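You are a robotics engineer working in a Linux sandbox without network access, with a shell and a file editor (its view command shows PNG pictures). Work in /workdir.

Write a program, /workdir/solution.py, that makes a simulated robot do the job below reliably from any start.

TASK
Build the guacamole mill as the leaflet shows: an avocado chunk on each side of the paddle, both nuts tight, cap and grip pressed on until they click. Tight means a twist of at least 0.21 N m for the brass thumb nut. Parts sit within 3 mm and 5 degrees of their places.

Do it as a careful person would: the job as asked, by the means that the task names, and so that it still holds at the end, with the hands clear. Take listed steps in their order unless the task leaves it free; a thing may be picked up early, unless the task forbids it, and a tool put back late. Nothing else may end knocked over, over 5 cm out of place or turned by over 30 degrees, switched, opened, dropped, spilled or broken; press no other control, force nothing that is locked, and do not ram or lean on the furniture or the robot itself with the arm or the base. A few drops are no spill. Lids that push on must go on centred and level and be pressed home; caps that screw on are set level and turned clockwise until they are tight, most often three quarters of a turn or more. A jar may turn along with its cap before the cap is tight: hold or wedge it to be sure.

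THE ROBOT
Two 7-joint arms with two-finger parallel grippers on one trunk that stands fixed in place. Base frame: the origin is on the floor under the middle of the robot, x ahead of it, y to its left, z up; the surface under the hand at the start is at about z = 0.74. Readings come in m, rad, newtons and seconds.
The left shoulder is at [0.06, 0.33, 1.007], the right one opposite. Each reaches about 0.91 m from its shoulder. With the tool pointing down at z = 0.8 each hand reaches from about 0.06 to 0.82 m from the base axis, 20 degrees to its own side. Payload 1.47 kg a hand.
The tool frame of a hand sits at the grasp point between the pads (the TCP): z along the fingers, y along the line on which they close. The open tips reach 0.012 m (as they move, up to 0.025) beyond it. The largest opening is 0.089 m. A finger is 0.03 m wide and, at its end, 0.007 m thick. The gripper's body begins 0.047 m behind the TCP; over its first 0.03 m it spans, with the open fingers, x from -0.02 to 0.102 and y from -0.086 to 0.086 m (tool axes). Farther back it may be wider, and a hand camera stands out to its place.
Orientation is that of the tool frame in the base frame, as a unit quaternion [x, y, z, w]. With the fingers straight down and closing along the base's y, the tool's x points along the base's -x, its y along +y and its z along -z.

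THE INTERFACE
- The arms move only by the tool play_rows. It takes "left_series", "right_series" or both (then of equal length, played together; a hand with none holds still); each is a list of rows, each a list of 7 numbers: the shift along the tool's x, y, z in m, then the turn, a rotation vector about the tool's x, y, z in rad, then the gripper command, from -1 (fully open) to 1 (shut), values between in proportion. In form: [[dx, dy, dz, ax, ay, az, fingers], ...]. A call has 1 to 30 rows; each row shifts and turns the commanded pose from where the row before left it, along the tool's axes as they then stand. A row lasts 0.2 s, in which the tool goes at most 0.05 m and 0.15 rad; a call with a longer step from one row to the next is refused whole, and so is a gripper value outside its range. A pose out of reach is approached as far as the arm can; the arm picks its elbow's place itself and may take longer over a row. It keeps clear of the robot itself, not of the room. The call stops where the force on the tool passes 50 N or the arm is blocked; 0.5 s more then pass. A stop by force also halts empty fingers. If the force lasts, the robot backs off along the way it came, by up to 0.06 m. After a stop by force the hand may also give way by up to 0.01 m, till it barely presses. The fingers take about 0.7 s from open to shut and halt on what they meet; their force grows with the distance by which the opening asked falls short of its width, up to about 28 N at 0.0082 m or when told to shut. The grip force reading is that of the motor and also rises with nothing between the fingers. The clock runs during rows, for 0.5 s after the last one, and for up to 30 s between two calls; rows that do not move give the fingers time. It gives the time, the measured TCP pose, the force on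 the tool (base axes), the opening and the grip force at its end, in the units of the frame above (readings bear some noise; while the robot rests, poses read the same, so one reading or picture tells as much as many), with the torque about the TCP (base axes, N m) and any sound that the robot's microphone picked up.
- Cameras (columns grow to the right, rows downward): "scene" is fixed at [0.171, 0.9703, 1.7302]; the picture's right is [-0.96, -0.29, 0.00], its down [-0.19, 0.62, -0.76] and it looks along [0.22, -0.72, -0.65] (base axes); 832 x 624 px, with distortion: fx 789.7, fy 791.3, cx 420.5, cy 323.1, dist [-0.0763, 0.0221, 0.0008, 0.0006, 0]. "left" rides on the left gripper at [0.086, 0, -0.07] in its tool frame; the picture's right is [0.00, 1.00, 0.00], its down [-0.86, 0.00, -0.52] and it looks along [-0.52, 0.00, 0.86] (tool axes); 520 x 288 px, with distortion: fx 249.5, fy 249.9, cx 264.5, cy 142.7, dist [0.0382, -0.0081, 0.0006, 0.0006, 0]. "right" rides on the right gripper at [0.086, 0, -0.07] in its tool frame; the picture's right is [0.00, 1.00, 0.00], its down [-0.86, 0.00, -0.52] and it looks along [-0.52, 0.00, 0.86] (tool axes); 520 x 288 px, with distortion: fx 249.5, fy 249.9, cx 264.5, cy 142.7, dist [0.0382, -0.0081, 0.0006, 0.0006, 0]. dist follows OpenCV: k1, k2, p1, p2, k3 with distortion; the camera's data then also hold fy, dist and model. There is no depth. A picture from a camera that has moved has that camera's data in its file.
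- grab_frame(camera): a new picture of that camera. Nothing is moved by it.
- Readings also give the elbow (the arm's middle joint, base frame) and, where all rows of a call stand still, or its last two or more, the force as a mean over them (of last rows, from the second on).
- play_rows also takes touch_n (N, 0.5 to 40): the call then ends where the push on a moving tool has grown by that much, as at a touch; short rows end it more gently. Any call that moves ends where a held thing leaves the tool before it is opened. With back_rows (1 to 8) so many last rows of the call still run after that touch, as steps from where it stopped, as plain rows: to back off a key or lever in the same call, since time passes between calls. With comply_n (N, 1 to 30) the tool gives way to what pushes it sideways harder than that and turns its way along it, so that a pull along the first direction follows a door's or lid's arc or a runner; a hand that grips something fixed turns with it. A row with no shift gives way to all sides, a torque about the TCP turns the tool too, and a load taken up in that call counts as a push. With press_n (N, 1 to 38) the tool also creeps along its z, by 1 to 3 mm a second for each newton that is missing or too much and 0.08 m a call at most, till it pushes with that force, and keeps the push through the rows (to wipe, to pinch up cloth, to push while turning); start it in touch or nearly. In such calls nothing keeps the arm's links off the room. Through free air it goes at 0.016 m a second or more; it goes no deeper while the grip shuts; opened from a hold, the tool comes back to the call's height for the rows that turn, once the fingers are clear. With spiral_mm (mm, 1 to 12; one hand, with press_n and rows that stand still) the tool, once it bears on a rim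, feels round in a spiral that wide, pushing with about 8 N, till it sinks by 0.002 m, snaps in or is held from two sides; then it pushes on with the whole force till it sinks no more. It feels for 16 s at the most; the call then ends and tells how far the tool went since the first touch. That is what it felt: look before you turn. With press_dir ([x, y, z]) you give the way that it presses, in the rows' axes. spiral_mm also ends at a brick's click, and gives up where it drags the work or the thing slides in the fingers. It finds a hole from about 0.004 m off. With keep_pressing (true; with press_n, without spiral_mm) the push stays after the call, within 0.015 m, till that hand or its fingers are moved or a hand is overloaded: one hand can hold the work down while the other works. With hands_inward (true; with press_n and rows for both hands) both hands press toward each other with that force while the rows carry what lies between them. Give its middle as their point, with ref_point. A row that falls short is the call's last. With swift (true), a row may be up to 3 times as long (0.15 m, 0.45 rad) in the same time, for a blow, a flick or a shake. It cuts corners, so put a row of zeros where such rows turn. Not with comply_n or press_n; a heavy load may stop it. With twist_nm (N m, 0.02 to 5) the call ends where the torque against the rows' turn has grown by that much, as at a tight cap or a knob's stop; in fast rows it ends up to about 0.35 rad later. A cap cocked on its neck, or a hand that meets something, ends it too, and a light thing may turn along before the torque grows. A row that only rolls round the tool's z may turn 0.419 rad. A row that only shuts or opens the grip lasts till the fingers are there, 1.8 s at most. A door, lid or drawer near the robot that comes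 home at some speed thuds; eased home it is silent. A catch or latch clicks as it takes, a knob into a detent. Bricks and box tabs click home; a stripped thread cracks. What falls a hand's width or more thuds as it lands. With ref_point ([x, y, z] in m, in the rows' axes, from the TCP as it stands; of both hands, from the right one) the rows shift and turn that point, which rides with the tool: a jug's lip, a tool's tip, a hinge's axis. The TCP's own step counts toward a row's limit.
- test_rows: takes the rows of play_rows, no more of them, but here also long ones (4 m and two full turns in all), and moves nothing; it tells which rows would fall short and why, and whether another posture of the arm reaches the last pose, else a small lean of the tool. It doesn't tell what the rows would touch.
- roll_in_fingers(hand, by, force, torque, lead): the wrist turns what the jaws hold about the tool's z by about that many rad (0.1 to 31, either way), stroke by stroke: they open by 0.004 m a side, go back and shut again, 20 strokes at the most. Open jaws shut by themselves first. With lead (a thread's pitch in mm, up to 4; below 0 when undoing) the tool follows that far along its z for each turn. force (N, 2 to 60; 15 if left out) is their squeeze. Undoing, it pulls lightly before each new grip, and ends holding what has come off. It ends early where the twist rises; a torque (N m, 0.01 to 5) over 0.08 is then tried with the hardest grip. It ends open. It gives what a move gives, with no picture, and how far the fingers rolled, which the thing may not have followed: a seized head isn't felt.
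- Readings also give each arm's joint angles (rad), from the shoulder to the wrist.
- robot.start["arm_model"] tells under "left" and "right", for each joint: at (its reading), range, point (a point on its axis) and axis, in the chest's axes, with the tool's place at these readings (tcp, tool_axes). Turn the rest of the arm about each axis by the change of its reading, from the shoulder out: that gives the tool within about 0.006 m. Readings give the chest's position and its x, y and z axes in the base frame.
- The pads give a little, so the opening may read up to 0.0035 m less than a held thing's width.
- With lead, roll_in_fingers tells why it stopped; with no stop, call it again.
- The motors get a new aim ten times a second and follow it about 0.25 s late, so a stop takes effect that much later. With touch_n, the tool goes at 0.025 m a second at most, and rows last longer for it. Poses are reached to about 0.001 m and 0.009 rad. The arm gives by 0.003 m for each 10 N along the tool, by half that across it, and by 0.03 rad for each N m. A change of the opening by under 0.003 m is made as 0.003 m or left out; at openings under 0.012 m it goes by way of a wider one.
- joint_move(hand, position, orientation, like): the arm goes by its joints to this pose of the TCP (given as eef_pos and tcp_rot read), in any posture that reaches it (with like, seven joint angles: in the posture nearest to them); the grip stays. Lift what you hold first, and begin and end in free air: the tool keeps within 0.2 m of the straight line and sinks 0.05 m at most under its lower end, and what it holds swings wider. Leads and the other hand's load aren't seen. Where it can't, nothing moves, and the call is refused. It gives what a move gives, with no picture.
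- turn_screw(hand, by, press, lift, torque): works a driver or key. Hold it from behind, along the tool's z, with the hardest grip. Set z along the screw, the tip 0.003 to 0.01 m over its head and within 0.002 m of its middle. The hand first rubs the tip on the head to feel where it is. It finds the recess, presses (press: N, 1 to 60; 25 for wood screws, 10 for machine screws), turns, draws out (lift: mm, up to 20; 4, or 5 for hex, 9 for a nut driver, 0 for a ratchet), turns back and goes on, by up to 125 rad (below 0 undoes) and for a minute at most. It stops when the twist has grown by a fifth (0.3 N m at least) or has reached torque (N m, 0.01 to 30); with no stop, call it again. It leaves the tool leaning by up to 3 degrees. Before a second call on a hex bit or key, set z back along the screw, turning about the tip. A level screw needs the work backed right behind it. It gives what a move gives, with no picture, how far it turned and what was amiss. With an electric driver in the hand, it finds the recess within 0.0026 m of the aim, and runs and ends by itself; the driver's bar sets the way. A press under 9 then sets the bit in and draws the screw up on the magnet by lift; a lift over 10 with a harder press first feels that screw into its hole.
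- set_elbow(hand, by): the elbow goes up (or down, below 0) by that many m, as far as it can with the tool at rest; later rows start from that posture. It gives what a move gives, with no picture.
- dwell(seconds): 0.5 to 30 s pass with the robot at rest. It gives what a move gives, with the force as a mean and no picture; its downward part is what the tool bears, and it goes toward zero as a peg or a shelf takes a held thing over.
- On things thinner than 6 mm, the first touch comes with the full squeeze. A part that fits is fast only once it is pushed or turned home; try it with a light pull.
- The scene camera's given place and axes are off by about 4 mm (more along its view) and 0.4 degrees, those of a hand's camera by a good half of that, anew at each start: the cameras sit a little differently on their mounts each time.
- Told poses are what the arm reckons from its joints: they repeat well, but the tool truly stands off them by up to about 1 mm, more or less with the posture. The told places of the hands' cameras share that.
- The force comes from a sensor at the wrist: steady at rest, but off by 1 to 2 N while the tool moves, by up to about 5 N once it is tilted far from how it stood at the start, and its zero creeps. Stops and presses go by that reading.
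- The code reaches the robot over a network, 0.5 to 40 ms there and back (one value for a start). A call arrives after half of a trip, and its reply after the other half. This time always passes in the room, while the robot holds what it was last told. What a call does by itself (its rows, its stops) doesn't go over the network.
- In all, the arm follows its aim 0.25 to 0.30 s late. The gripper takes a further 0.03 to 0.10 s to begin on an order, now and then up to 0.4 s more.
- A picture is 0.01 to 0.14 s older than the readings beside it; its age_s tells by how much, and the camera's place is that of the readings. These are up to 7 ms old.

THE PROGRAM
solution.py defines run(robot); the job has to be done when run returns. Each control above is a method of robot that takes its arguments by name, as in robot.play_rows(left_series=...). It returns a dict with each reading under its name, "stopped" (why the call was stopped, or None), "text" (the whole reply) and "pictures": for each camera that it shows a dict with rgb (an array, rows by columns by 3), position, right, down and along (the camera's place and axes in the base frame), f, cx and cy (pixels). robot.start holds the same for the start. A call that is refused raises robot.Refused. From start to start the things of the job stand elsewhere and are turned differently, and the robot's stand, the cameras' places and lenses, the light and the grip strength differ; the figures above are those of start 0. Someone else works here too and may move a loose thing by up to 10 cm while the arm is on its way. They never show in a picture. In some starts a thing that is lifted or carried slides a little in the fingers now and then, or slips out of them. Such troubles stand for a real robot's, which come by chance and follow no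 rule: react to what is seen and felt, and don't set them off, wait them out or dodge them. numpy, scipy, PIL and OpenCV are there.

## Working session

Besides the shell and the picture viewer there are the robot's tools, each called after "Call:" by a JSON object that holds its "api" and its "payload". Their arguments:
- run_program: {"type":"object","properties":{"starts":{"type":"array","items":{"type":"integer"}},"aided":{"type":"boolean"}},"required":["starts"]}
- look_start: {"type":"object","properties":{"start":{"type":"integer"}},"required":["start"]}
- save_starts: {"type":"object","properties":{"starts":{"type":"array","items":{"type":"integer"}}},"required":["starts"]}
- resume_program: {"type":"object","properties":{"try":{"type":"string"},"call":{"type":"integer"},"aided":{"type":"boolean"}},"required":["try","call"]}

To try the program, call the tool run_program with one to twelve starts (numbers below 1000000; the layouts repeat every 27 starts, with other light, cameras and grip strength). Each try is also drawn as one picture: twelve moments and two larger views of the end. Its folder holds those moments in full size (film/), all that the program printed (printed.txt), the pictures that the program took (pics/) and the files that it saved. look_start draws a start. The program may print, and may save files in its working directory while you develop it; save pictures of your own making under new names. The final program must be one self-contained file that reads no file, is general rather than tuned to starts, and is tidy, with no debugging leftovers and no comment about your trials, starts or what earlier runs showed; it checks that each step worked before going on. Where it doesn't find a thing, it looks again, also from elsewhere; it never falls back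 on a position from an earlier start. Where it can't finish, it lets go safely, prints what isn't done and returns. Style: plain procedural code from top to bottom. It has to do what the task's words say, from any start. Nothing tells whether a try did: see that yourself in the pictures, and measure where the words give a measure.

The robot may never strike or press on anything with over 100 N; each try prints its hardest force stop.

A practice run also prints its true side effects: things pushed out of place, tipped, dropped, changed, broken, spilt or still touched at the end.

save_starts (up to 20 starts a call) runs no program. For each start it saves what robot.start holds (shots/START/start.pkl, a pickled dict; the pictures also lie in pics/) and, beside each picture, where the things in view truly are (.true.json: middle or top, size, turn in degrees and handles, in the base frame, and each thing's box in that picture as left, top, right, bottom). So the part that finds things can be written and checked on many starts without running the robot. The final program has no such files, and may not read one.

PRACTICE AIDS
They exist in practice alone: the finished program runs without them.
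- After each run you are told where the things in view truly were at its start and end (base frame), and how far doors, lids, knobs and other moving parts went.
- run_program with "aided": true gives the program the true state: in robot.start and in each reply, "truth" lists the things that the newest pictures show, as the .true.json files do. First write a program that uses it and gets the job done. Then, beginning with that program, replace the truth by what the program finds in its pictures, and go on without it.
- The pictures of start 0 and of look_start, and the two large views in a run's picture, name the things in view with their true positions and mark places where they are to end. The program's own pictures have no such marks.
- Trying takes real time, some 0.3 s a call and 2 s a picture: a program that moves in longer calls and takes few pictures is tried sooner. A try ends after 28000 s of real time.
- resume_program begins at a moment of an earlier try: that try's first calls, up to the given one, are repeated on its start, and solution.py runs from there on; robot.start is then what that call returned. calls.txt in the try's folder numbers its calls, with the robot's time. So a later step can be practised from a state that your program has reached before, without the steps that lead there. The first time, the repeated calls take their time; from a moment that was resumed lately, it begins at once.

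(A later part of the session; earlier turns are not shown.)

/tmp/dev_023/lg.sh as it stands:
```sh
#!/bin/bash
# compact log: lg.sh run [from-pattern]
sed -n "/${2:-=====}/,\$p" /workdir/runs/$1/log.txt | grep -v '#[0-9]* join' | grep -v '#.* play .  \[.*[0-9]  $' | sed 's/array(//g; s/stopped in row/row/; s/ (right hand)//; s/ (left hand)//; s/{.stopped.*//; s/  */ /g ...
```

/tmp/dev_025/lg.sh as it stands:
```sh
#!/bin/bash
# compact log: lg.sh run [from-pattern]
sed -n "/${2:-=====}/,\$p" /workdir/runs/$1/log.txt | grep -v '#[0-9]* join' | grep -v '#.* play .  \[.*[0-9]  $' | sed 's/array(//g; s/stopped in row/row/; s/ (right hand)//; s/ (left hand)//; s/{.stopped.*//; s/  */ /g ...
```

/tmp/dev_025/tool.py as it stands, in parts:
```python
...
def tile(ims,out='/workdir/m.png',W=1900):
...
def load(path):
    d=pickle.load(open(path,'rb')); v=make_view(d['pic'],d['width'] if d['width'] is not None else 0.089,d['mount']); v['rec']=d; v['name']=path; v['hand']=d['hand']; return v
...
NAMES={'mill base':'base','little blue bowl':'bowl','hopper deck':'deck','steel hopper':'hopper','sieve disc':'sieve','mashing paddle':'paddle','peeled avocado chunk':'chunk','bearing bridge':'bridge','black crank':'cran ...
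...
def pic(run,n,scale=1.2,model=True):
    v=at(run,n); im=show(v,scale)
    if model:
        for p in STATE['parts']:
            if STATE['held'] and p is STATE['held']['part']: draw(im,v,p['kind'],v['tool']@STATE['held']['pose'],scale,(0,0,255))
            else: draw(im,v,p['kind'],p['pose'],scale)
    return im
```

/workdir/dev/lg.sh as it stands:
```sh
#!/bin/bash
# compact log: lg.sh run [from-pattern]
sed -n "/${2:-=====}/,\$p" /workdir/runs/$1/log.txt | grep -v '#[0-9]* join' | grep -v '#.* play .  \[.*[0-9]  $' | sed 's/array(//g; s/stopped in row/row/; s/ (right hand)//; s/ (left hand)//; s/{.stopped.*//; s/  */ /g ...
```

```bash
cd /workdir; W=150 dev/lg.sh 025_start84 | grep -v " line \| look " | head -90
```

```text
 32.6 ===== long spacer checkpoint 18 real 65200
 44.7 plan right 1.33 0.041999999999999996 tool lean 0
 52.5 measure base 0.97 [ 0.5652 -0.0497 0.7519] [ 0.0001 -0.0008 -0.0001] -0.1
 58.7 hover long spacer 0.89 [ 0.0003 0.0002 -0.0003] 0
 61.6 #32 play r {'touch_n': 4} [ 0.6811 -0.2348 0.8385] F [0.0, -0.2, 0.2] T [0.02, -0.01, 0.0] w 0.0416 0.1 
 63.6 #33 play r {'touch_n': 4} [ 0.6809 -0.2348 0.8176] F [0.0, 0.0, 0.2] T [-0.01, 0.0, 0.01] w 0.0416 0.1 
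 64.7 in hand 0.63 [-0.0007 0.0004 -0.0001] [ 0.3533 -0.4188 -0.0038]
 70.3 in hand 0.64 [ 0.0002 -0.0001 -0.0001] [-0.0325 -0.204 0.0014]
 70.3 in hand 0.66 [-0.0004 -0.0001 0.001 ] [-0.0519 0.5662 0.0105]
 80.8 #45 play r {'touch_n': 4} [ 0.5652 -0.1418 0.9298] F [-0.5, -1.2, -0.2] T [-0.09, 0.01, 0.01] w 0.0185 24.8 
 82.5 #46 play r {'touch_n': 4} [ 0.5653 -0.1419 0.9142] F [-0.7, -2.2, 0.3] T [-0.09, 0.03, 0.0] w 0.0185 25.5 
 82.5 height 0.0005 [ 0.0004 -0. ]
 86.7 ===== long spacer checkpoint 49 real 65314
 89.9 measure base 0.98 [ 0.5655 -0.0498 0.7518] [ 0.0003 -0.0001 -0.0001] -0.1
 89.9 measure long spacer 0.72 [ 0.5656 -0.141 0.7738] [-0.0002 0.0009 -0. ] 14.9
 89.9 off long spacer 0.0009 0.0
 89.9 ===== long spacer checkpoint 52 real 65321
 94.8 plan right 5.13 0.041999999999999996 tool lean 14
 98.4 hover long spacer 0.88 [ 0.0001 -0.0006 -0.0004] 90
 101.3 #61 play r {'touch_n': 4} [ 0.3961 -0.5056 0.7889] F [0.0, -0.1, 0.1] T [0.02, -0.01, 0.0] w 0.0416 0.0 
 103.2 #62 play r {'touch_n': 4} [ 0.3961 -0.5059 0.7689] F [-0.2, -0.1, 0.1] T [0.02, -0.04, 0.01] w 0.0416 0.0 
 104.4 in hand 0.7 [-0.0005 0.0002 -0.0002] [ 0.0197 0.014 -0.1193]
 113.5 in hand 0.18 [-0.0001 -0. 0.0004] [-0.0273 0.2329 -0.0014]
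 113.5 in hand 0.24 [-0.0038 0. 0.0024] [-0.0672 5.3521 0.032 ]
 113.5 SETBACK the long spacer does not sit in the fingers as it should
 113.5 in hand 0.16 [-0.0001 -0. 0.0001] [-0.0003 0.2525 0.0028]
 113.5 in hand 0.23 [-0.0036 0. 0.0021] [-0.0635 5.0397 0.0345]
 123.9 #76 play r {'touch_n': 4} [ 0.3962 -0.5067 0.7705] F [0.0, -0.4, 0.4] T [0.02, -0.02, 0.0] w 0.0185 24.8 row 10: TOUCH 
 127.5 ===== long spacer checkpoint 79 real 65418
 129.2 plan right 6.1 0.041999999999999996 tool lean 15
 137.1 measure base 0.98 [ 0.5654 -0.0498 0.7518] [-0.0001 0. -0. ] -0.1
 145.0 hover long spacer 0.87 [-0.0002 -0.0003 0. ] 90
 147.9 #92 play r {'touch_n': 4} [ 0.3957 -0.5056 0.7893] F [0.0, -0.5, 0.0] T [0.08, -0.02, 0.0] w 0.0416 0.0 
 149.9 #93 play r {'touch_n': 4} [ 0.3959 -0.5063 0.7691] F [0.0, -0.2, -0.1] T [0.03, -0.01, 0.0] w 0.0416 0.0 
 151.0 in hand 0.72 [-0.0008 0.0001 -0.0002] [ 0.0115 -0.1046 -0.0322]
 159.3 in hand 0.19 [-0.0002 -0.0001 -0.0003] [ 0.0257 0.3442 -0.0125]
 159.3 in hand 0.32 [-0.0036 -0.0002 0.0024] [-0.122 5.5656 0.0217]
 162.6 in hand 0.25 [-0.0002 -0.0001 0.0001] [-0.0988 0.306 0.0085]
 162.6 in hand 0.25 [-0.0002 -0. 0.0002] [-0.1038 0.5569 0.0197]
 170.0 #109 play r {'touch_n': 4} [0.5478 0.0526 0.9608] F [-0.5, -0.4, 0.9] T [0.05, 0.02, 0.05] w 0.0185 25.0 row 16: TOUCH 
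 170.0 height 0.1008 [ 0.0004 -0.0002]
 171.1 #110 play r {'touch_n': 4} [0.5477 0.0527 0.9608] F [-0.7, -0.3, 1.0] T [0.04, 0.0, 0.06] w 0.0185 25.0 row 3: TOUCH 
 171.1 height 0.1009 [ 0.0003 -0.0001]
 175.8 #111 play r {'touch_n': 12} [0.5473 0.0531 0.9604] F [-3.1, -2.6, 10.6] T [0.11, -0.15, 0.0] w 0.0185 25.1 
 176.8 #112 play r {'touch_n': 4} [0.5471 0.0532 0.9605] F [0.0, -0.6, 1.9] T [0.04, -0.05, 0.04] w 0.0185 25.0 row 3: TOUCH 
 176.8 height 0.1007 [0.0001 0.0005]
 181.6 #113 play r {'touch_n': 12} [0.5471 0.0533 0.9604] F [-3.5, -2.5, 9.8] T [0.07, -0.2, -0.02] w 0.0185 24.7 
 182.5 #114 play r {'touch_n': 4} [0.5472 0.0534 0.9605] F [-1.0, -1.0, 1.8] T [0.05, -0.03, 0.05] w 0.0185 25.0 row 2: TOUCH 
 182.5 height 0.1007 [0.0002 0.0005]
 187.3 #115 play r {'touch_n': 12} [0.547 0.0534 0.9603] F [-3.0, -2.7, 10.3] T [0.11, -0.18, 0.03] w 0.0185 25.2 
 188.3 #116 play r {'touch_n': 4} [0.5469 0.0534 0.9604] F [-0.3, -0.9, 1.5] T [0.03, -0.06, 0.06] w 0.0185 24.8 row 2: TOUCH 
 188.3 height 0.1005 [-0.0001 0.001 ]
 193.0 #117 play r {'touch_n': 12} [0.5467 0.0536 0.9603] F [-3.4, -2.8, 10.3] T [0.1, -0.18, 0.03] w 0.0185 25.3 
 193.9 #118 play r {'touch_n': 4} [0.5467 0.0536 0.9604] F [-0.6, -0.9, 1.6] T [0.04, -0.04, 0.07] w 0.0185 25.0 row 2: TOUCH 
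 193.9 height 0.1006 [-0.0003 0.001 ]
 198.7 #119 play r {'touch_n': 12} [0.5471 0.0536 0.9604] F [-3.3, -2.4, 10.2] T [0.1, -0.16, -0.02] w 0.0185 24.7 
 199.7 #120 play r {'touch_n': 4} [0.5471 0.0536 0.9605] F [-0.8, -0.7, 1.4] T [0.04, -0.03, 0.06] w 0.0185 24.7 row 2: TOUCH 
 199.7 height 0.1006 [0. 0.001]
 204.4 #121 play r {'touch_n': 12} [0.5468 0.0537 0.9604] F [-3.2, -2.4, 10.0] T [0.09, -0.2, 0.01] w 0.0185 25.4 
 205.4 #122 play r {'touch_n': 4} [0.5468 0.0537 0.9604] F [-0.7, -0.6, 1.3] T [0.02, -0.05, 0.05] w 0.0185 24.9 row 2: TOUCH 
 205.4 height 0.1005 [-0.0002 0.0012]
 210.1 #123 play r {'touch_n': 12} [0.5468 0.054 0.9603] F [-3.4, -3.1, 10.3] T [0.11, -0.17, 0.03] w 0.0185 24.3 
 211.2 #124 play r {'touch_n': 4} [0.5468 0.054 0.9604] F [-0.8, -0.9, 1.6] T [0.05, -0.02, 0.04] w 0.0185 24.8 row 3: TOUCH 
 211.2 height 0.1006 [-0.0001 0.0014]
 215.9 #125 play r {'touch_n': 12} [0.5465 0.0542 0.9605] F [-3.3, -2.4, 10.0] T [0.12, -0.16, 0.04] w 0.0185 24.9 
 216.8 #126 play r {'touch_n': 4} [0.5465 0.0542 0.9606] F [-0.8, -0.6, 1.1] T [0.02, -0.05, 0.05] w 0.0185 25.1 row 2: TOUCH 
 216.8 height 0.1007 [-0.0006 0.0015]
 221.6 #127 play r {'touch_n': 12} [0.5467 0.0544 0.9605] F [-3.5, -2.6, 10.1] T [0.1, -0.2, 0.01] w 0.0185 24.7 
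 221.6 SETBACK the long spacer does not go into its place
 224.9 #130 play r {'touch_n': 6} [0.5464 0.0544 1.008 ] F [-0.1, -0.5, -0.1] T [0.02, -0.02, 0.06] w 0.0185 25.0 
 224.9 in hand 0.25 [-0.0001 -0.0001 0. ] [-0.0966 0.1674 0.0065]
 224.9 in hand 0.24 [-0.0001 0. 0.0002] [-0.0452 0.3718 0.0175]
 235.7 #135 play r {'touch_n': 4} [ 0.396 -0.5099 0.7739] F [0.0, -0.1, 0.4] T [-0.01, -0.02, 0.01] w 0.0185 24.8 row 8: TOUCH 
 239.5 ===== long spacer checkpoint 138 real 65800
 241.9 plan right 7.58 0.041999999999999996 tool lean 15
 248.7 measure base 0.03 [ 0.5653 -0.0498 0.7518] [-0.0001 0. 0. ] -0.9
 256.6 hover long spacer 0.88 [-0.0002 -0. -0.0002] 90
 259.5 #151 play r {'touch_n': 4} [ 0.3967 -0.5095 0.7899] F [0.2, -0.2, 0.2] T [0.04, 0.01, 0.0] w 0.0416 0.0 
 261.4 #152 play r {'touch_n': 4} [ 0.3961 -0.5095 0.7691] F [0.1, -0.2, -0.1] T [0.04, 0.0, 0.0] w 0.0416 0.0 
 262.3 in hand 0.66 [-0.0008 0.0002 -0.0001] [ 0.0088 0.2326 -0.1998]
 270.6 in hand 0.01 [0. 0. 0.0002] [-0.0026 -0.0306 0.0004]
 270.6 in hand 0.09 [-0.0011 0. -0.0042] [-0.0247 1.675 0.0014]
 270.6 SETBACK the long spacer does not sit in the fingers as it should
 270.6 in hand 0.01 [0. 0. 0.0001] [ 0.0042 -0.0115 0.0006]
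 270.6 in hand 0.09 [-0.0011 0. -0.0044] [-0.0161 1.6975 0.0033]
 281.2 #167 play r {'touch_n': 4} [ 0.3961 -0.5089 0.794 ] F [0.1, 0.1, -0.1] T [0.0, 0.0, 0.0] w 0.0185 24.6 row 2: TOUCH 
 284.8 ===== long spacer checkpoint 170 real 65910
 286.6 plan right 7.99 0.041999999999999996 tool lean 15
 294.4 measure base 0.23 [ 0.5707 -0.0472 0.7518] [ 0.0053 0.0026 -0. ] 6.7
 303.0 hover long spacer 0.73 [-0.0001 0.0001 -0.0006] 89
```

```bash
cd /workdir; cat > /tmp/q11.py <<'E'
exec(open('/workdir/dev/tool.py').read())
run='025_start84'
for f in sorted(glob.glob(f'/workdir/runs/{run}/v*.pkl')):
    d=pickle.load(open(f,'rb')); T=[(NAMES[t['name']][:4],t['centre'],t['tilt']) for t in d['truth'] or [] if t['name'] in('mill base','hopper deck') or t['name']=='long spacer' and t['centre'][2]>0.83]
    if 60<int(f[-7:-4])<200: print(f[-7:-4],T)
E
python3 /tmp/q11.py | cut -c1-170; grep -n "look" runs/025_start84/log.txt | grep -v close | awk '{print $3}' | tr '\n' ' '
```

```text
064 [('base', [0.565, -0.05, 0.852], 0), ('deck', [0.585, 0.24, 0.767], 0)]
069 [('base', [0.565, -0.05, 0.852], 0), ('long', [0.565, 0.043, 1.007], 178), ('deck', [0.585, 0.24, 0.767], 0)]
070 [('base', [0.565, -0.05, 0.852], 0), ('long', [0.565, 0.043, 1.007], 178), ('deck', [0.585, 0.24, 0.767], 0)]
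071 [('base', [0.565, -0.05, 0.852], 0), ('long', [0.565, 0.043, 1.007], 178), ('deck', [0.585, 0.24, 0.767], 0)]
072 [('base', [0.565, -0.05, 0.852], 0), ('long', [0.565, 0.043, 1.007], 178), ('deck', [0.585, 0.24, 0.767], 0)]
081 [('base', [0.565, -0.05, 0.852], 0), ('deck', [0.585, 0.24, 0.767], 0)]
085 [('base', [0.565, -0.05, 0.852], 0), ('deck', [0.585, 0.24, 0.767], 0)]
090 [('base', [0.565, -0.05, 0.852], 0), ('deck', [0.585, 0.24, 0.767], 0)]
095 [('base', [0.565, -0.05, 0.852], 0), ('deck', [0.585, 0.24, 0.767], 0)]
100 [('base', [0.595, -0.023, 0.852], 0), ('long', [0.565, 0.042, 1.007], 180), ('deck', [0.585, 0.24, 0.767], 0)]
104 [('base', [0.595, -0.023, 0.852], 0), ('long', [0.565, 0.042, 1.005], 174), ('deck', [0.585, 0.24, 0.767], 0)]
128 [('base', [0.596, -0.023, 0.852], 0), ('long', [0.564, 0.044, 0.95], 174), ('deck', [0.585, 0.24, 0.767], 0)]
129 [('base', [0.596, -0.023, 0.852], 0), ('long', [0.564, 0.044, 0.95], 174), ('deck', [0.585, 0.24, 0.767], 0)]
131 [('base', [0.596, -0.023, 0.852], 0), ('long', [0.564, 0.044, 0.998], 174), ('deck', [0.585, 0.24, 0.767], 0)]
140 [('base', [0.596, -0.023, 0.852], 0), ('deck', [0.585, 0.24, 0.767], 0)]
144 [('base', [0.596, -0.023, 0.852], 0), ('deck', [0.585, 0.24, 0.767], 0)]
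149 [('base', [0.596, -0.023, 0.852], 0), ('deck', [0.585, 0.24, 0.767], 0)]
154 [('base', [0.596, -0.023, 0.852], 0), ('deck', [0.585, 0.24, 0.767], 0)]
159 [('base', [0.557, 0.084, 0.887], 23), ('long', [0.57, -0.015, 0.886], 23), ('long', [0.575, 0.03, 1.013], 156), ('deck', [0.579, 0.278, 0.767], 0)]
160 [('base', [0.557, 0.084, 0.887], 23), ('long', [0.57, -0.015, 0.886], 23), ('long', [0.575, 0.03, 1.013], 156), ('deck', [0.579, 0.278, 0.767], 0)]
161 [('base', [0.557, 0.084, 0.887], 23), ('long', [0.57, -0.015, 0.886], 23), ('long', [0.575, 0.03, 1.013], 156), ('deck', [0.579, 0.278, 0.767], 0)]
162 [('base', [0.557, 0.084, 0.887], 23), ('long', [0.57, -0.015, 0.886], 23), ('long', [0.575, 0.03, 1.013], 156), ('deck', [0.579, 0.278, 0.767], 0)]
172 [('base', [0.561, 0.039, 0.852], 0), ('deck', [0.579, 0.278, 0.767], 0)]
176 [('base', [0.561, 0.039, 0.852], 0), ('deck', [0.579, 0.278, 0.767], 0)]
181 [('base', [0.561, 0.039, 0.852], 0), ('deck', [0.579, 0.278, 0.767], 0)]
186 [('base', [0.561, 0.039, 0.852], 0), ('deck', [0.579, 0.278, 0.767], 0)]
193 [('base', [0.561, 0.039, 0.852], 0), ('long', [0.565, 0.043, 1.005], 179), ('deck', [0.579, 0.278, 0.767], 0)]
#5 #7 #9 #11 #13 #16 #18 #21 #25 #30 #35 #40 #52 #56 #59 #64 #69 #70 #71 #72 #81 #85 #90 #95 #100 #104 #128 #129 #131 #140 #144 #149 #154 #159 #160 #161 #162 #172 #176 #181 #186 #193 #215 #216 #218 #230 #234 #239 #244 #251 #273 #274 #276 #280 #281 #284 #286 #288 #290 #293 #295 #299 #303 #308 #313 #318 #319 #320 
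```

```bash
cd /workdir; cat > /tmp/q12.py <<'E'
exec(open('/workdir/dev/tool.py').read())
tile([pic('025_start84',n,1.1) for n in (64,69,100,144,159,176)],W=1800)
E
python3 /tmp/q12.py; cat dev/moved.py
```

```text
import sys,glob,pickle,numpy as np
for run in sys.argv[1:]:
    last={}; touched=set(); out=[]
    for f in sorted(glob.glob(f'{run}/v*.pkl'),key=lambda f:int(f.split('/v')[-1][:-4])):
        d=pickle.load(open(f,'rb')); H=d.get('held'); n=f.split('/v')[-1][:-4]
        for t in d.get('truth') or []:
            if 'centre' not in t: continue
            c=np.array(t['centre']); L=last.setdefault(t['name'],[])
            if L and c[2]<0.8 and min(np.linalg.norm(c-o) for o in L)>0.006 and not (H and H['part']['kind'].split()[-1] in t['name']):
                out.append(f"{n}:{d['tag']}|{t['name']} {c.round(3)} t{t['tilt']} nearest {min(np.linalg.norm(c-o) for o in L):.3f}")
            L.append(c)
    print(run,*out,sep='\n   ')
```

View /workdir/m.png

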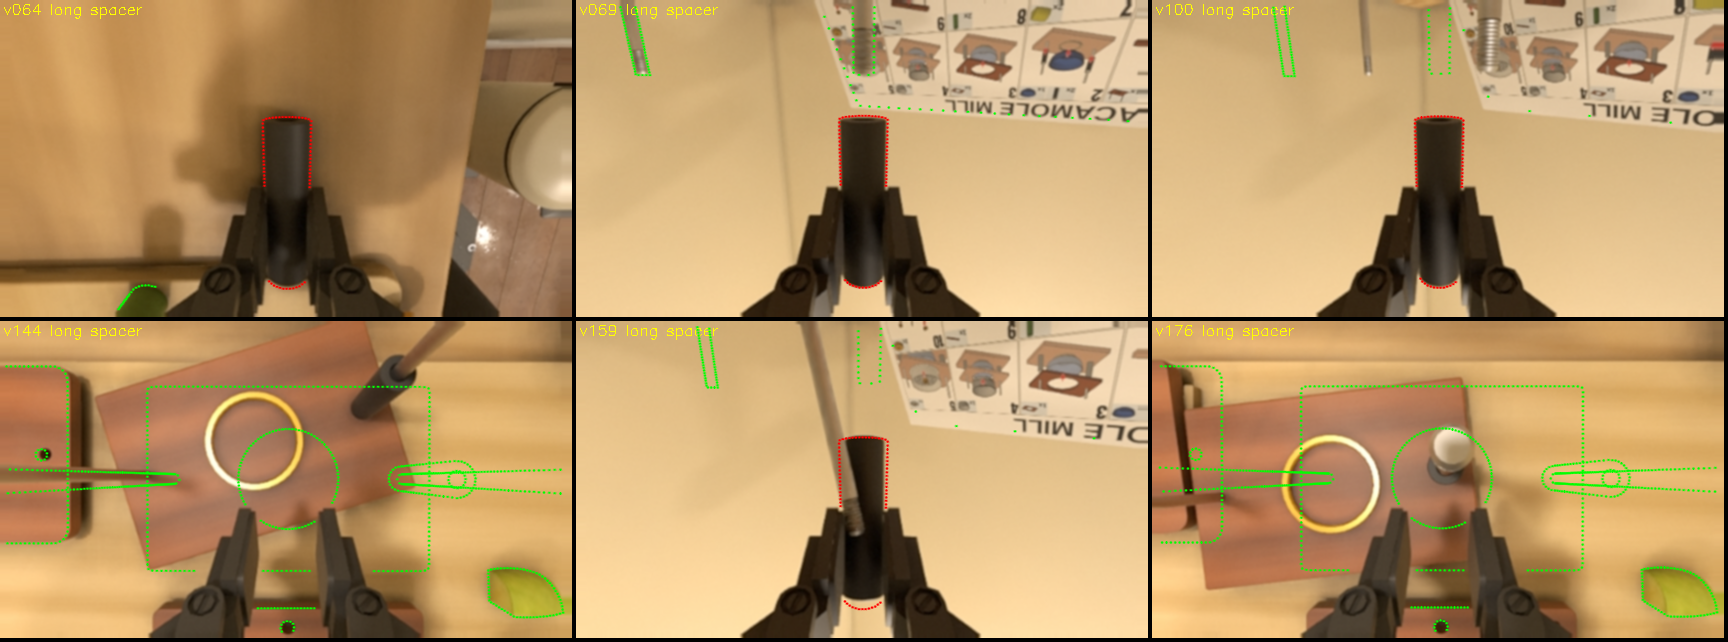

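```bash
cd /workdir; wc -l dev/*.py; ls runs | tail -12; cat dev/build.sh; cat dev/lg.sh
```

```text
   100 dev/10_head.py
   123 dev/20_camera.py
   155 dev/30_arms.py
   116 dev/40_parts.py
   289 dev/50_seeing.py
   155 dev/60_routes.py
   102 dev/62_survey.py
   106 dev/64_grips.py
   131 dev/66_seats.py
   448 dev/70_steps.py
   154 dev/75_job.py
    29 dev/bench.py
    41 dev/dbg.py
    15 dev/e1.py
    52 dev/e2.py
    16 dev/e3.py
    18 dev/e4.py
    32 dev/e5.py
    80 dev/fingers.py
    16 dev/geo.py
    40 dev/kin.py
    43 dev/lib0.py
    27 dev/lib1.py
    11 dev/mont.py
    12 dev/moved.py
    39 dev/plantest.py
     2 dev/sub.py
    29 dev/t1.py
    21 dev/t2.py
    21 dev/t3.py
   124 dev/tool.py
  2547 total
024_start107
024_start81
024_start82
024_start86
024_start88
024_start92
024_start95
024_start97
025_start113
025_start84
025_start93
025_start99
#!/bin/bash
# usage: [CK=runs/x/ckNNN.pkl] build.sh [extra files...]   (no extras = final build)
cd /workdir; cat dev/[1-7][0-9]_*.py "$@" > solution.py
if [ $# -gt 0 ]; then python3 - <<P >> solution.py
import base64,zlib
ck="$CK"
print('\nRESUME =', (base64.b64encode(zlib.compress(open(ck,'rb').read())).decode(), int(ck[-7:-4])) if ck else None)
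P
else python3 - <<'P'
import re
s=''.join(l for l in open('solution.py') if not re.match(r'\s*(log|peek)\(',l))
open('solution.py','w').write(re.sub(r'\n{4,}','\n\n\n',s))
P
fi
python3 -m py_compile solution.py && wc -l solution.py; python3 -m pyflakes solution.py 2>/dev/null
#!/bin/bash
# compact log: lg.sh run [from-pattern]
sed -n "/${2:-=====}/,\$p" /workdir/runs/$1/log.txt | grep -v '#[0-9]* join' | grep -v '#.* play .  \[.*[0-9]  $' | sed 's/array(//g; s/stopped in row/row/; s/ (right hand)//; s/ (left hand)//; s/{.stopped.*//; s/  */ /g' | cut -c1-${W:-170}
```

```bash
cd /workdir; cat dev/10_head.py dev/20_camera.py dev/30_arms.py
```

```text
"""Builds the guacamole mill in the leaflet's order, by sight and by touch."""

import collections
import functools

import cv2
import numpy as np
from scipy.spatial import ConvexHull, cKDTree
from scipy.spatial.transform import Rotation

MM = 0.001
X, Y, Z = np.eye(3)
HANDS = ('right', 'left')
SHOULDERS = {'right': (0.06, -0.33), 'left': (0.06, 0.33)}
STATE = {}


class Setback(Exception):
    """A step did not go as planned."""


# ---------------------------------------------------------------- geometry

def unit(v):
    return np.asarray(v, float) / max(np.linalg.norm(v), 1e-12)


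def turn(vector):
    """Rotation matrix of a rotation vector."""
    return cv2.Rodrigues(np.array(vector, float))[0]


def turn_of(matrix):
    """Rotation vector of a rotation matrix."""
    return Rotation.from_matrix(matrix[:3, :3]).as_rotvec()


def frame(place=(0, 0, 0), axes=None):
    pose = np.eye(4)
    pose[:3, 3] = place
    if axes is not None:
        pose[:3, :3] = axes
    return pose


def inverse(pose):
    return frame(-pose[:3, :3].T @ pose[:3, 3], pose[:3, :3].T)


def apply(pose, points):
    return np.asarray(points, float) @ pose[:3, :3].T + pose[:3, 3]


def shifted(pose, by):
    return frame(pose[:3, 3] + by, pose[:3, :3])


def swing(start, end):
    """The smallest rotation that takes one direction to another."""
    start, end = unit(start), unit(end)
    axis = np.cross(start, end)
    if np.linalg.norm(axis) < 1e-9:
        axis = np.cross(start, X if abs(start[0]) < 0.9 else Y)
    return turn(unit(axis) * np.arccos(np.clip(start @ end, -1, 1)))


def lean_of(pose):
    """Angle between a thing's own z and the vertical, in degrees."""
    return np.degrees(np.arccos(np.clip(pose[2, 2], -1, 1)))


def heading_of(pose):
    level = swing(pose[:3, 2], Z) @ pose[:3, :3]
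    return np.arctan2(level[1, 0], level[0, 0])


def wrap(angle, period=2 * np.pi):
    return (angle + period / 2) % period - period / 2


def circle(radius, z, x=0.0, y=0.0):
    count = int(np.clip(1300 * radius, 16, 72))
    angle = (np.arange(count) + 0.5) * 2 * np.pi / count
    return np.c_[x + radius * np.cos(angle), y + radius * np.sin(angle), np.full(count, float(z))]


def lathe(*profile, x=0.0, y=0.0):
    """Points on a turned shape, from (radius, height) pairs; all in mm."""
    rings = [np.linspace(a, b, int(np.hypot(*np.subtract(a, b)) / 5) + 2) for a, b in zip(profile, profile[1:])]
    return np.vstack([circle(radius * MM, z * MM, x * MM, y * MM) for radius, z in np.vstack(rings or profile)])


def slab(width, length, low, high, corner=0.0, y=0.0, spacing=5):
    """Points in a plate with rounded corners and its length along y; all in mm."""
    grid = np.meshgrid(*[np.linspace(a, b, int((b - a) / spacing) + 2) for a, b in
                         ((-width / 2, width / 2), (-length / 2, length / 2), (low, high))])
    points = np.stack(grid, -1).reshape(-1, 3)
    beyond = points - np.clip(points, *np.outer([-1, 1], [width / 2 - corner, length / 2 - corner, np.inf]))
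    points -= beyond * np.maximum(0, 1 - corner / (np.linalg.norm(beyond, axis=1)[:, None] + 1e-9))
    return (points + Y * y) * MM

# ---------------------------------------------------------------- the hand cameras

CAMERA_DIP = 0.5435
CAMERA_MOUNT = frame([0.086, 0, -0.07], turn(-Y * CAMERA_DIP) @ turn(Z * np.pi / 2))
FULL_OPENING = 0.089
# Straight stretches of the outline of one fully open finger, in the tool's axes.
FINGER_EDGES = MM * np.array([
    [[15.0, -51.6, 11.54], [15.0, -47.6, 11.54]], [[9.0, -44.4, 11.15], [-11.0, -44.4, 11.09]],
    [[-13.88, -44.4, 7.0], [-13.99, -44.4, -12.0]], [[15.0, -52.3, -1.0], [15.0, -52.3, 8.0]],
    [[15.0, -53.28, -22.0], [15.0, -53.23, -8.0]]])


def tip_reach(opening):
    """How far the finger tips reach beyond the TCP at an opening."""
    return np.sqrt(0.055 ** 2 - (opening / 2 - 0.009) ** 2) - 0.0305


def make_view(picture, opening, mount):
    """A picture freed of its distortion, with the poses of its tool and its camera."""
    lens = np.array([[picture['f'], 0, picture['cx']], [0, picture['fy'], picture['cy']], [0, 0, 1]])
    maps = cv2.initUndistortRectifyMap(lens, np.array(picture['dist'], float), None, lens,
                                       picture['rgb'].shape[1::-1], cv2.CV_32FC1)
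    image = cv2.remap(picture['rgb'].astype(np.float32), *maps, cv2.INTER_CUBIC, borderMode=cv2.BORDER_REPLICATE)
    axes = Rotation.from_matrix(np.array([picture['right'], picture['down'], picture['along']]).T).as_matrix()
    tool = frame(picture['position'], axes) @ inverse(CAMERA_MOUNT)
    return {'image': cv2.GaussianBlur(np.maximum(image, 0), (0, 0), 0.7), 'lens': lens, 'tool': tool,
            'eye': tool @ mount, 'opening': opening, 'maps': {}}


def project(view, points):
    local = (np.asarray(points, float) - view['eye'][:3, 3]) @ view['eye'][:3, :3]
    return local[..., :2] / np.maximum(local[..., 2:], 0.01) * np.diag(view['lens'])[:2] + view['lens'][:2, 2]


def rays(view, pixels):
    flat = (np.asarray(pixels, float) - view['lens'][:2, 2]) / np.diag(view['lens'])[:2]
    return np.concatenate([flat, np.ones_like(flat[..., :1])], -1) @ view['eye'][:3, :3].T


def on_level(view, pixels, z):
    """Where the rays of pixels meet the level plane at height z."""
    way = rays(view, pixels)
    return view['eye'][:3, 3] + way * (z - view['eye'][2, 3]) / np.minimum(way[..., 2:], -1e-6)


def sample(image, pixels):
    pixels = np.asarray(pixels, np.float32)
    return cv2.remap(image, pixels[..., 0], pixels[..., 1], cv2.INTER_LINEAR, borderMode=cv2.BORDER_REPLICATE)


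def visible(view, points, margin=1.2 * MM):
    """Which points lie inside the picture and not behind a finger."""
    pixels = project(view, points)
    height, width = view['image'].shape[:2]
    seen = (pixels > 5).all(1) & (pixels < [width - 6, height - 6]).all(1)
    to_tool = inverse(view['tool'])
    eye = apply(to_tool, view['eye'][:3, 3])
    way = apply(to_tool, points) - eye + 1e-9
    for low, high in finger_boxes(view['opening']):
        a, b = (low - margin - eye) / way, (high + margin - eye) / way
        enter, leave = np.minimum(a, b).max(1), np.maximum(a, b).min(1)
        seen &= (enter > leave) | (enter > 1)
    return seen


def finger_boxes(opening):
    """Both fingers as boxes (low corner, high corner) in the tool's axes."""
    half, tip = opening / 2, tip_reach(opening)
    one = np.array([[[-0.015, half, tip - 0.011], [0.015, half + 0.0075, tip]],
                    [[-0.016, half, tip - 0.045], [0.016, half + 0.0135, tip - 0.011]],
                    [[-0.013, half - 0.001, -0.06], [0.013, half + 0.028, tip - 0.041]]])
    return np.concatenate([one, np.sort(one * [1, -1, 1], axis=1)])


def find_edges(view, pixels, normals, reach, likeness):
    """Along each outward normal: the offset of the edge at which likeness falls, and its strength."""
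    steps = np.arange(-reach - 3, reach + 3.01, 0.5)
    line = pixels[:, None] + steps[None, :, None] * normals[:, None]
    colour = sample(view['image'], line)
    slope = np.linalg.norm(colour[:, 3:] - colour[:, :-3], axis=2)
    like = sample(likeness, line)
    fall = np.maximum(like[:, :-7] - like[:, 7:], 0)
    slope, middle = slope[:, 2:-2], steps[:-7] + 1.75
    peak = np.zeros(slope.shape, bool)
    peak[:, 1:-1] = (slope[:, 1:-1] >= slope[:, :-2]) & (slope[:, 1:-1] >= slope[:, 2:])
    score = peak * fall * np.minimum(slope / 10, 1) * np.exp(-0.5 * (middle / (reach + 1)) ** 2)
    best, row = np.clip(score.argmax(1), 1, slope.shape[1] - 2), np.arange(len(pixels))
    before, at, after = slope[row, best - 1], slope[row, best], slope[row, best + 1]
    fine = np.clip((before - after) / (2 * (before - 2 * at + after) - 1e-6), -0.5, 0.5)
    return middle[best] + 0.5 * fine, score[row, best]


def edge_rows(view, spots, pixels, normals, reach, likeness):
    """For spots on an outline: their place, their edge's offset for a shift along each axis, its offset and strength."""
    slopes = [((project(view, spots + 1e-4 * axis) - pixels) * normals).sum(1) / 1e-4 for axis in np.eye(3)]
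    return np.c_[spots, np.transpose(slopes), np.transpose(find_edges(view, pixels, normals, reach, likeness))]


def finger_rows(view, reach):
    """The edge rows of the fully open fingers."""
    ends = apply(view['tool'], np.concatenate([FINGER_EDGES, FINGER_EDGES[:, ::-1] * [1, -1, 1]]))
    spots = np.linspace(ends[:, 0], ends[:, 1], 8).reshape(-1, 3)
    pixels = project(view, spots)
    normals = (project(view, spots + 0.01 * np.tile(ends[:, 1] - ends[:, 0], (8, 1))) - pixels)[:, ::-1] * [1, -1]
    normals /= np.linalg.norm(normals, axis=1)[:, None]
    return edge_rows(view, spots, pixels, normals, reach, -np.log(view['image'].mean(2) + 10))


def effect_on(rows, centre, axes):
    """How the offsets of edge rows change with a shift along some axes and a turn about them."""
    return np.c_[rows[:, 3:6] @ axes, np.cross(rows[:, :3] - centre, rows[:, 3:6]) @ axes]


def robust_step(change, offsets, weights, spread, so_far, reach):
    """Least squares step that explains the edge offsets, with strays weighed down and a prior."""
    step = np.zeros(len(spread))
    for scale in np.maximum([reach / 2, reach / 4, reach / 8, reach / 8], 0.4):
        weight = weights / (1 + ((offsets - change @ step) / scale) ** 2) ** 1.5 / 0.3 ** 2
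        normal = change.T @ (change * weight[:, None]) + np.diag(spread ** -2.0)
        step = np.linalg.solve(normal, change.T @ (weight * offsets) - so_far / spread ** 2)
    return step, offsets - change @ step



# ---------------------------------------------------------------- the arms

def command(name, **arguments):
    """Calls one of the robot's controls and keeps its readings."""
    try:
        reply = getattr(STATE['robot'], name)(**arguments)
    except STATE['robot'].Refused as refusal:
        raise Setback(f'the robot refused a call: {refusal}') from refusal
    STATE['readings'].update(reply)
    STATE['heard'] += reply.get('heard') or ''
    return reply


def reading(hand, name):
    return np.array(STATE['readings'][f'{hand}_{name}'], float)


def tool_pose(hand):
    return frame(reading(hand, 'eef_pos'), Rotation.from_quat(reading(hand, 'tcp_rot')).as_matrix())


def pointing_down(heading, pitch=0.0):
    """Tool axes with the camera toward a heading; a pitch tips the fingers to the camera's side."""
    return turn(Z * heading) @ np.diag([1.0, -1, -1]) @ turn(Y * pitch)


def arm_frames(hand, angles):
    """For rows of joint angles: the tool's poses, and each joint's point and axis."""
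    model = {key: np.array(value, float) for key, value in STATE['robot'].start['arm_model'][hand].items()}
    axes = np.tile(np.eye(3), (len(angles), 1, 1))
    shift = np.tile(np.array(STATE['robot'].start['chest position'], float), (len(angles), 1))
    points, directions = [], []
    for point, axis, change in zip(model['point'], model['axis'], (angles - model['at']).T):
        points.append(axes @ point + shift)
        directions.append(axes @ axis)
        axes = axes @ Rotation.from_rotvec(np.outer(change, unit(axis))).as_matrix()
        shift = points[-1] - axes @ point
    poses = np.tile(np.eye(4), (len(angles), 1, 1))
    poses[:, :3, :3], poses[:, :3, 3] = axes @ model['tool_axes'].T, axes @ model['tcp'] + shift
    return poses, np.stack(points, 1), np.stack(directions, 1)


def postures(hand, goals, near=None):
    """Joint angles, with the elbow up, for many tool poses, and which of them the arm takes with ease."""
    goals = np.array(goals)
    angles = np.zeros((len(goals), 7)) + ([0, 0, 0, 2, 0, 1.2, 0] if near is None else near)
    if near is None:
        outward = goals[:, :3, 3] - [*SHOULDERS[hand], 0]
        level = goals[:, 2, 2] > -0.1
        angles[level, 4] = 2 * np.sign(np.cross(outward, goals[:, :3, 2])[level, 2]) * (1 if hand == 'right' else -1)
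    for count in range(40):
        poses, points, axes = arm_frames(hand, angles)
        twist = Rotation.from_matrix(goals[:, :3, :3] @ poses[:, :3, :3].transpose(0, 2, 1)).as_rotvec()
        miss = np.hstack([goals[:, :3, 3] - poses[:, :3, 3], 0.3 * twist])
        effect = np.concatenate([np.cross(axes, poses[:, None, :3, 3] - points), 0.3 * axes], 2)
        effect[:, 2] = 0
        if count < 6 and near is None:
            effect[:, 4] = 0
        pull = np.linalg.solve(effect.transpose(0, 2, 1) @ effect + 2e-4 * np.eye(6), miss[..., None])
        step = (effect @ pull)[..., 0]
        angles += step / np.maximum(1, np.abs(step / [0.4, 0.4, 1, 0.4, 0.3, 0.4, 1.5]).max(1))[:, None]
        if count > 6 and np.abs(step).max() < 1e-3:
            break
    if near is None:
        angles[:, 6] = wrap(angles[:, 6])
    low, high = np.array([-2.0, -1.8, -3, 0.12, -2.8, -0.5, -3.25]), np.array([2.0, 1.8, 3, 3.1, 2.8, 2.9, 3.25])
    ease = np.linalg.svd(effect, compute_uv=False)[:, 5]
    good = (np.linalg.norm(miss, axis=1) < MM) & (angles > low).all(1) & (angles < high).all(1)
    return angles, good & (ease > np.where(angles[:, 3] < 0.8, 0.018, 0.028))


def rows_between(start, end, fingers, stride):
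    way, spin = end[:3, 3] - start[:3, 3], turn_of(inverse(start) @ end)
    count = int(max(1, np.ceil(np.linalg.norm(way) / stride), np.ceil(np.linalg.norm(spin) / 0.1)))
    return [[*(way / count @ start[:3, :3] @ turn(spin * row / count)).tolist(), *(spin / count).tolist(), fingers]
            for row in range(count)]


def play(hand, rows, **options):
    """Plays rows; returns why they were stopped, or None."""
    for first in range(0, len(rows), 30):
        stopped = command('play_rows', **{f'{hand}_series': rows[first:first + 30]}, **options)['stopped']
        if stopped:
            return stopped
    return None


def note_aim(hand, goal, stopped):
    """Keeps the commanded pose, from which the next rows count."""
    astray = np.linalg.norm(tool_pose(hand)[:3, 3] - goal[:3, 3]) > 0.01
    STATE['aim'][hand] = tool_pose(hand) if stopped or astray else goal


def move(hand, *goals, stride=0.025, **options):
    """Takes the tool in straight lines through some poses; returns why it was stopped, or None."""
    path = [STATE['aim'][hand], *goals]
    stopped = play(hand, [row for start, end in zip(path, goals)
                          for row in rows_between(start, end, STATE['fingers'][hand], stride)], **options)
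    note_aim(hand, goals[-1], stopped)
    return stopped


def go(hand, *goals, stride=0.025):
    """A move through free air."""
    stopped = move(hand, *goals, stride=stride)
    if stopped:
        raise Setback(f'the {hand} hand was {stopped}')


def lift(hand, height, stride=0.015):
    go(hand, shifted(STATE['aim'][hand], Z * height), stride=stride)


def stand_still(hand, rows=2, **options):
    """Plays rows that do not move the tool, for what the options do."""
    reply = command('play_rows', **{f'{hand}_series': [[0, 0, 0, 0, 0, 0, STATE['fingers'][hand]]] * rows}, **options)
    STATE['aim'][hand] = tool_pose(hand) if options else STATE['aim'][hand]
    return reply


def set_opening(hand, opening):
    fingers = float(np.clip(1 - 2 * opening / FULL_OPENING, -1, 1))
    if fingers != STATE['fingers'][hand]:
        STATE['fingers'][hand] = fingers
        stand_still(hand, 1)


def swing_to(hand, goal, angles):
    """Takes the tool to a pose by the arm's joints, or, where that is refused, by rows along the same way."""
    try:
        stopped = command('joint_move', hand=hand, position=goal[:3, 3].tolist(),
                          orientation=Rotation.from_matrix(goal[:3, :3]).as_quat().tolist(),
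                          like=np.clip(angles, -2.95, [3.1] * 6 + [2.95]).tolist())['stopped']
        note_aim(hand, goal, stopped)
    except Setback:
        now = reading(hand, 'joint angles')
        path = arm_frames(hand, np.linspace(now, angles, int(np.abs(angles - now).max() / 0.09) + 2))[0]
        stopped = move(hand, *path[1:-1], goal) or STATE['aim'][hand] is not goal and 'short of its goal'
    if stopped:
        raise Setback(f'the {hand} hand was {stopped}')


def look(hand):
    picture = command('grab_frame', camera=hand)['pictures'][hand]
    return {**make_view(picture, float(reading(hand, 'width')), STATE['mount'][hand]), 'hand': hand}


def get_ready(robot):
    STATE.update(robot=robot, readings=dict(robot.start), aim={}, fingers={}, mount={}, parts=[], cradles={},
                 held=None, grip=None, heard='')
    for hand in HANDS:
        STATE['aim'][hand], STATE['fingers'][hand] = tool_pose(hand), -1.0
        STATE['mount'][hand] = calibrate([make_view(robot.start['pictures'][hand], FULL_OPENING, CAMERA_MOUNT)])
```

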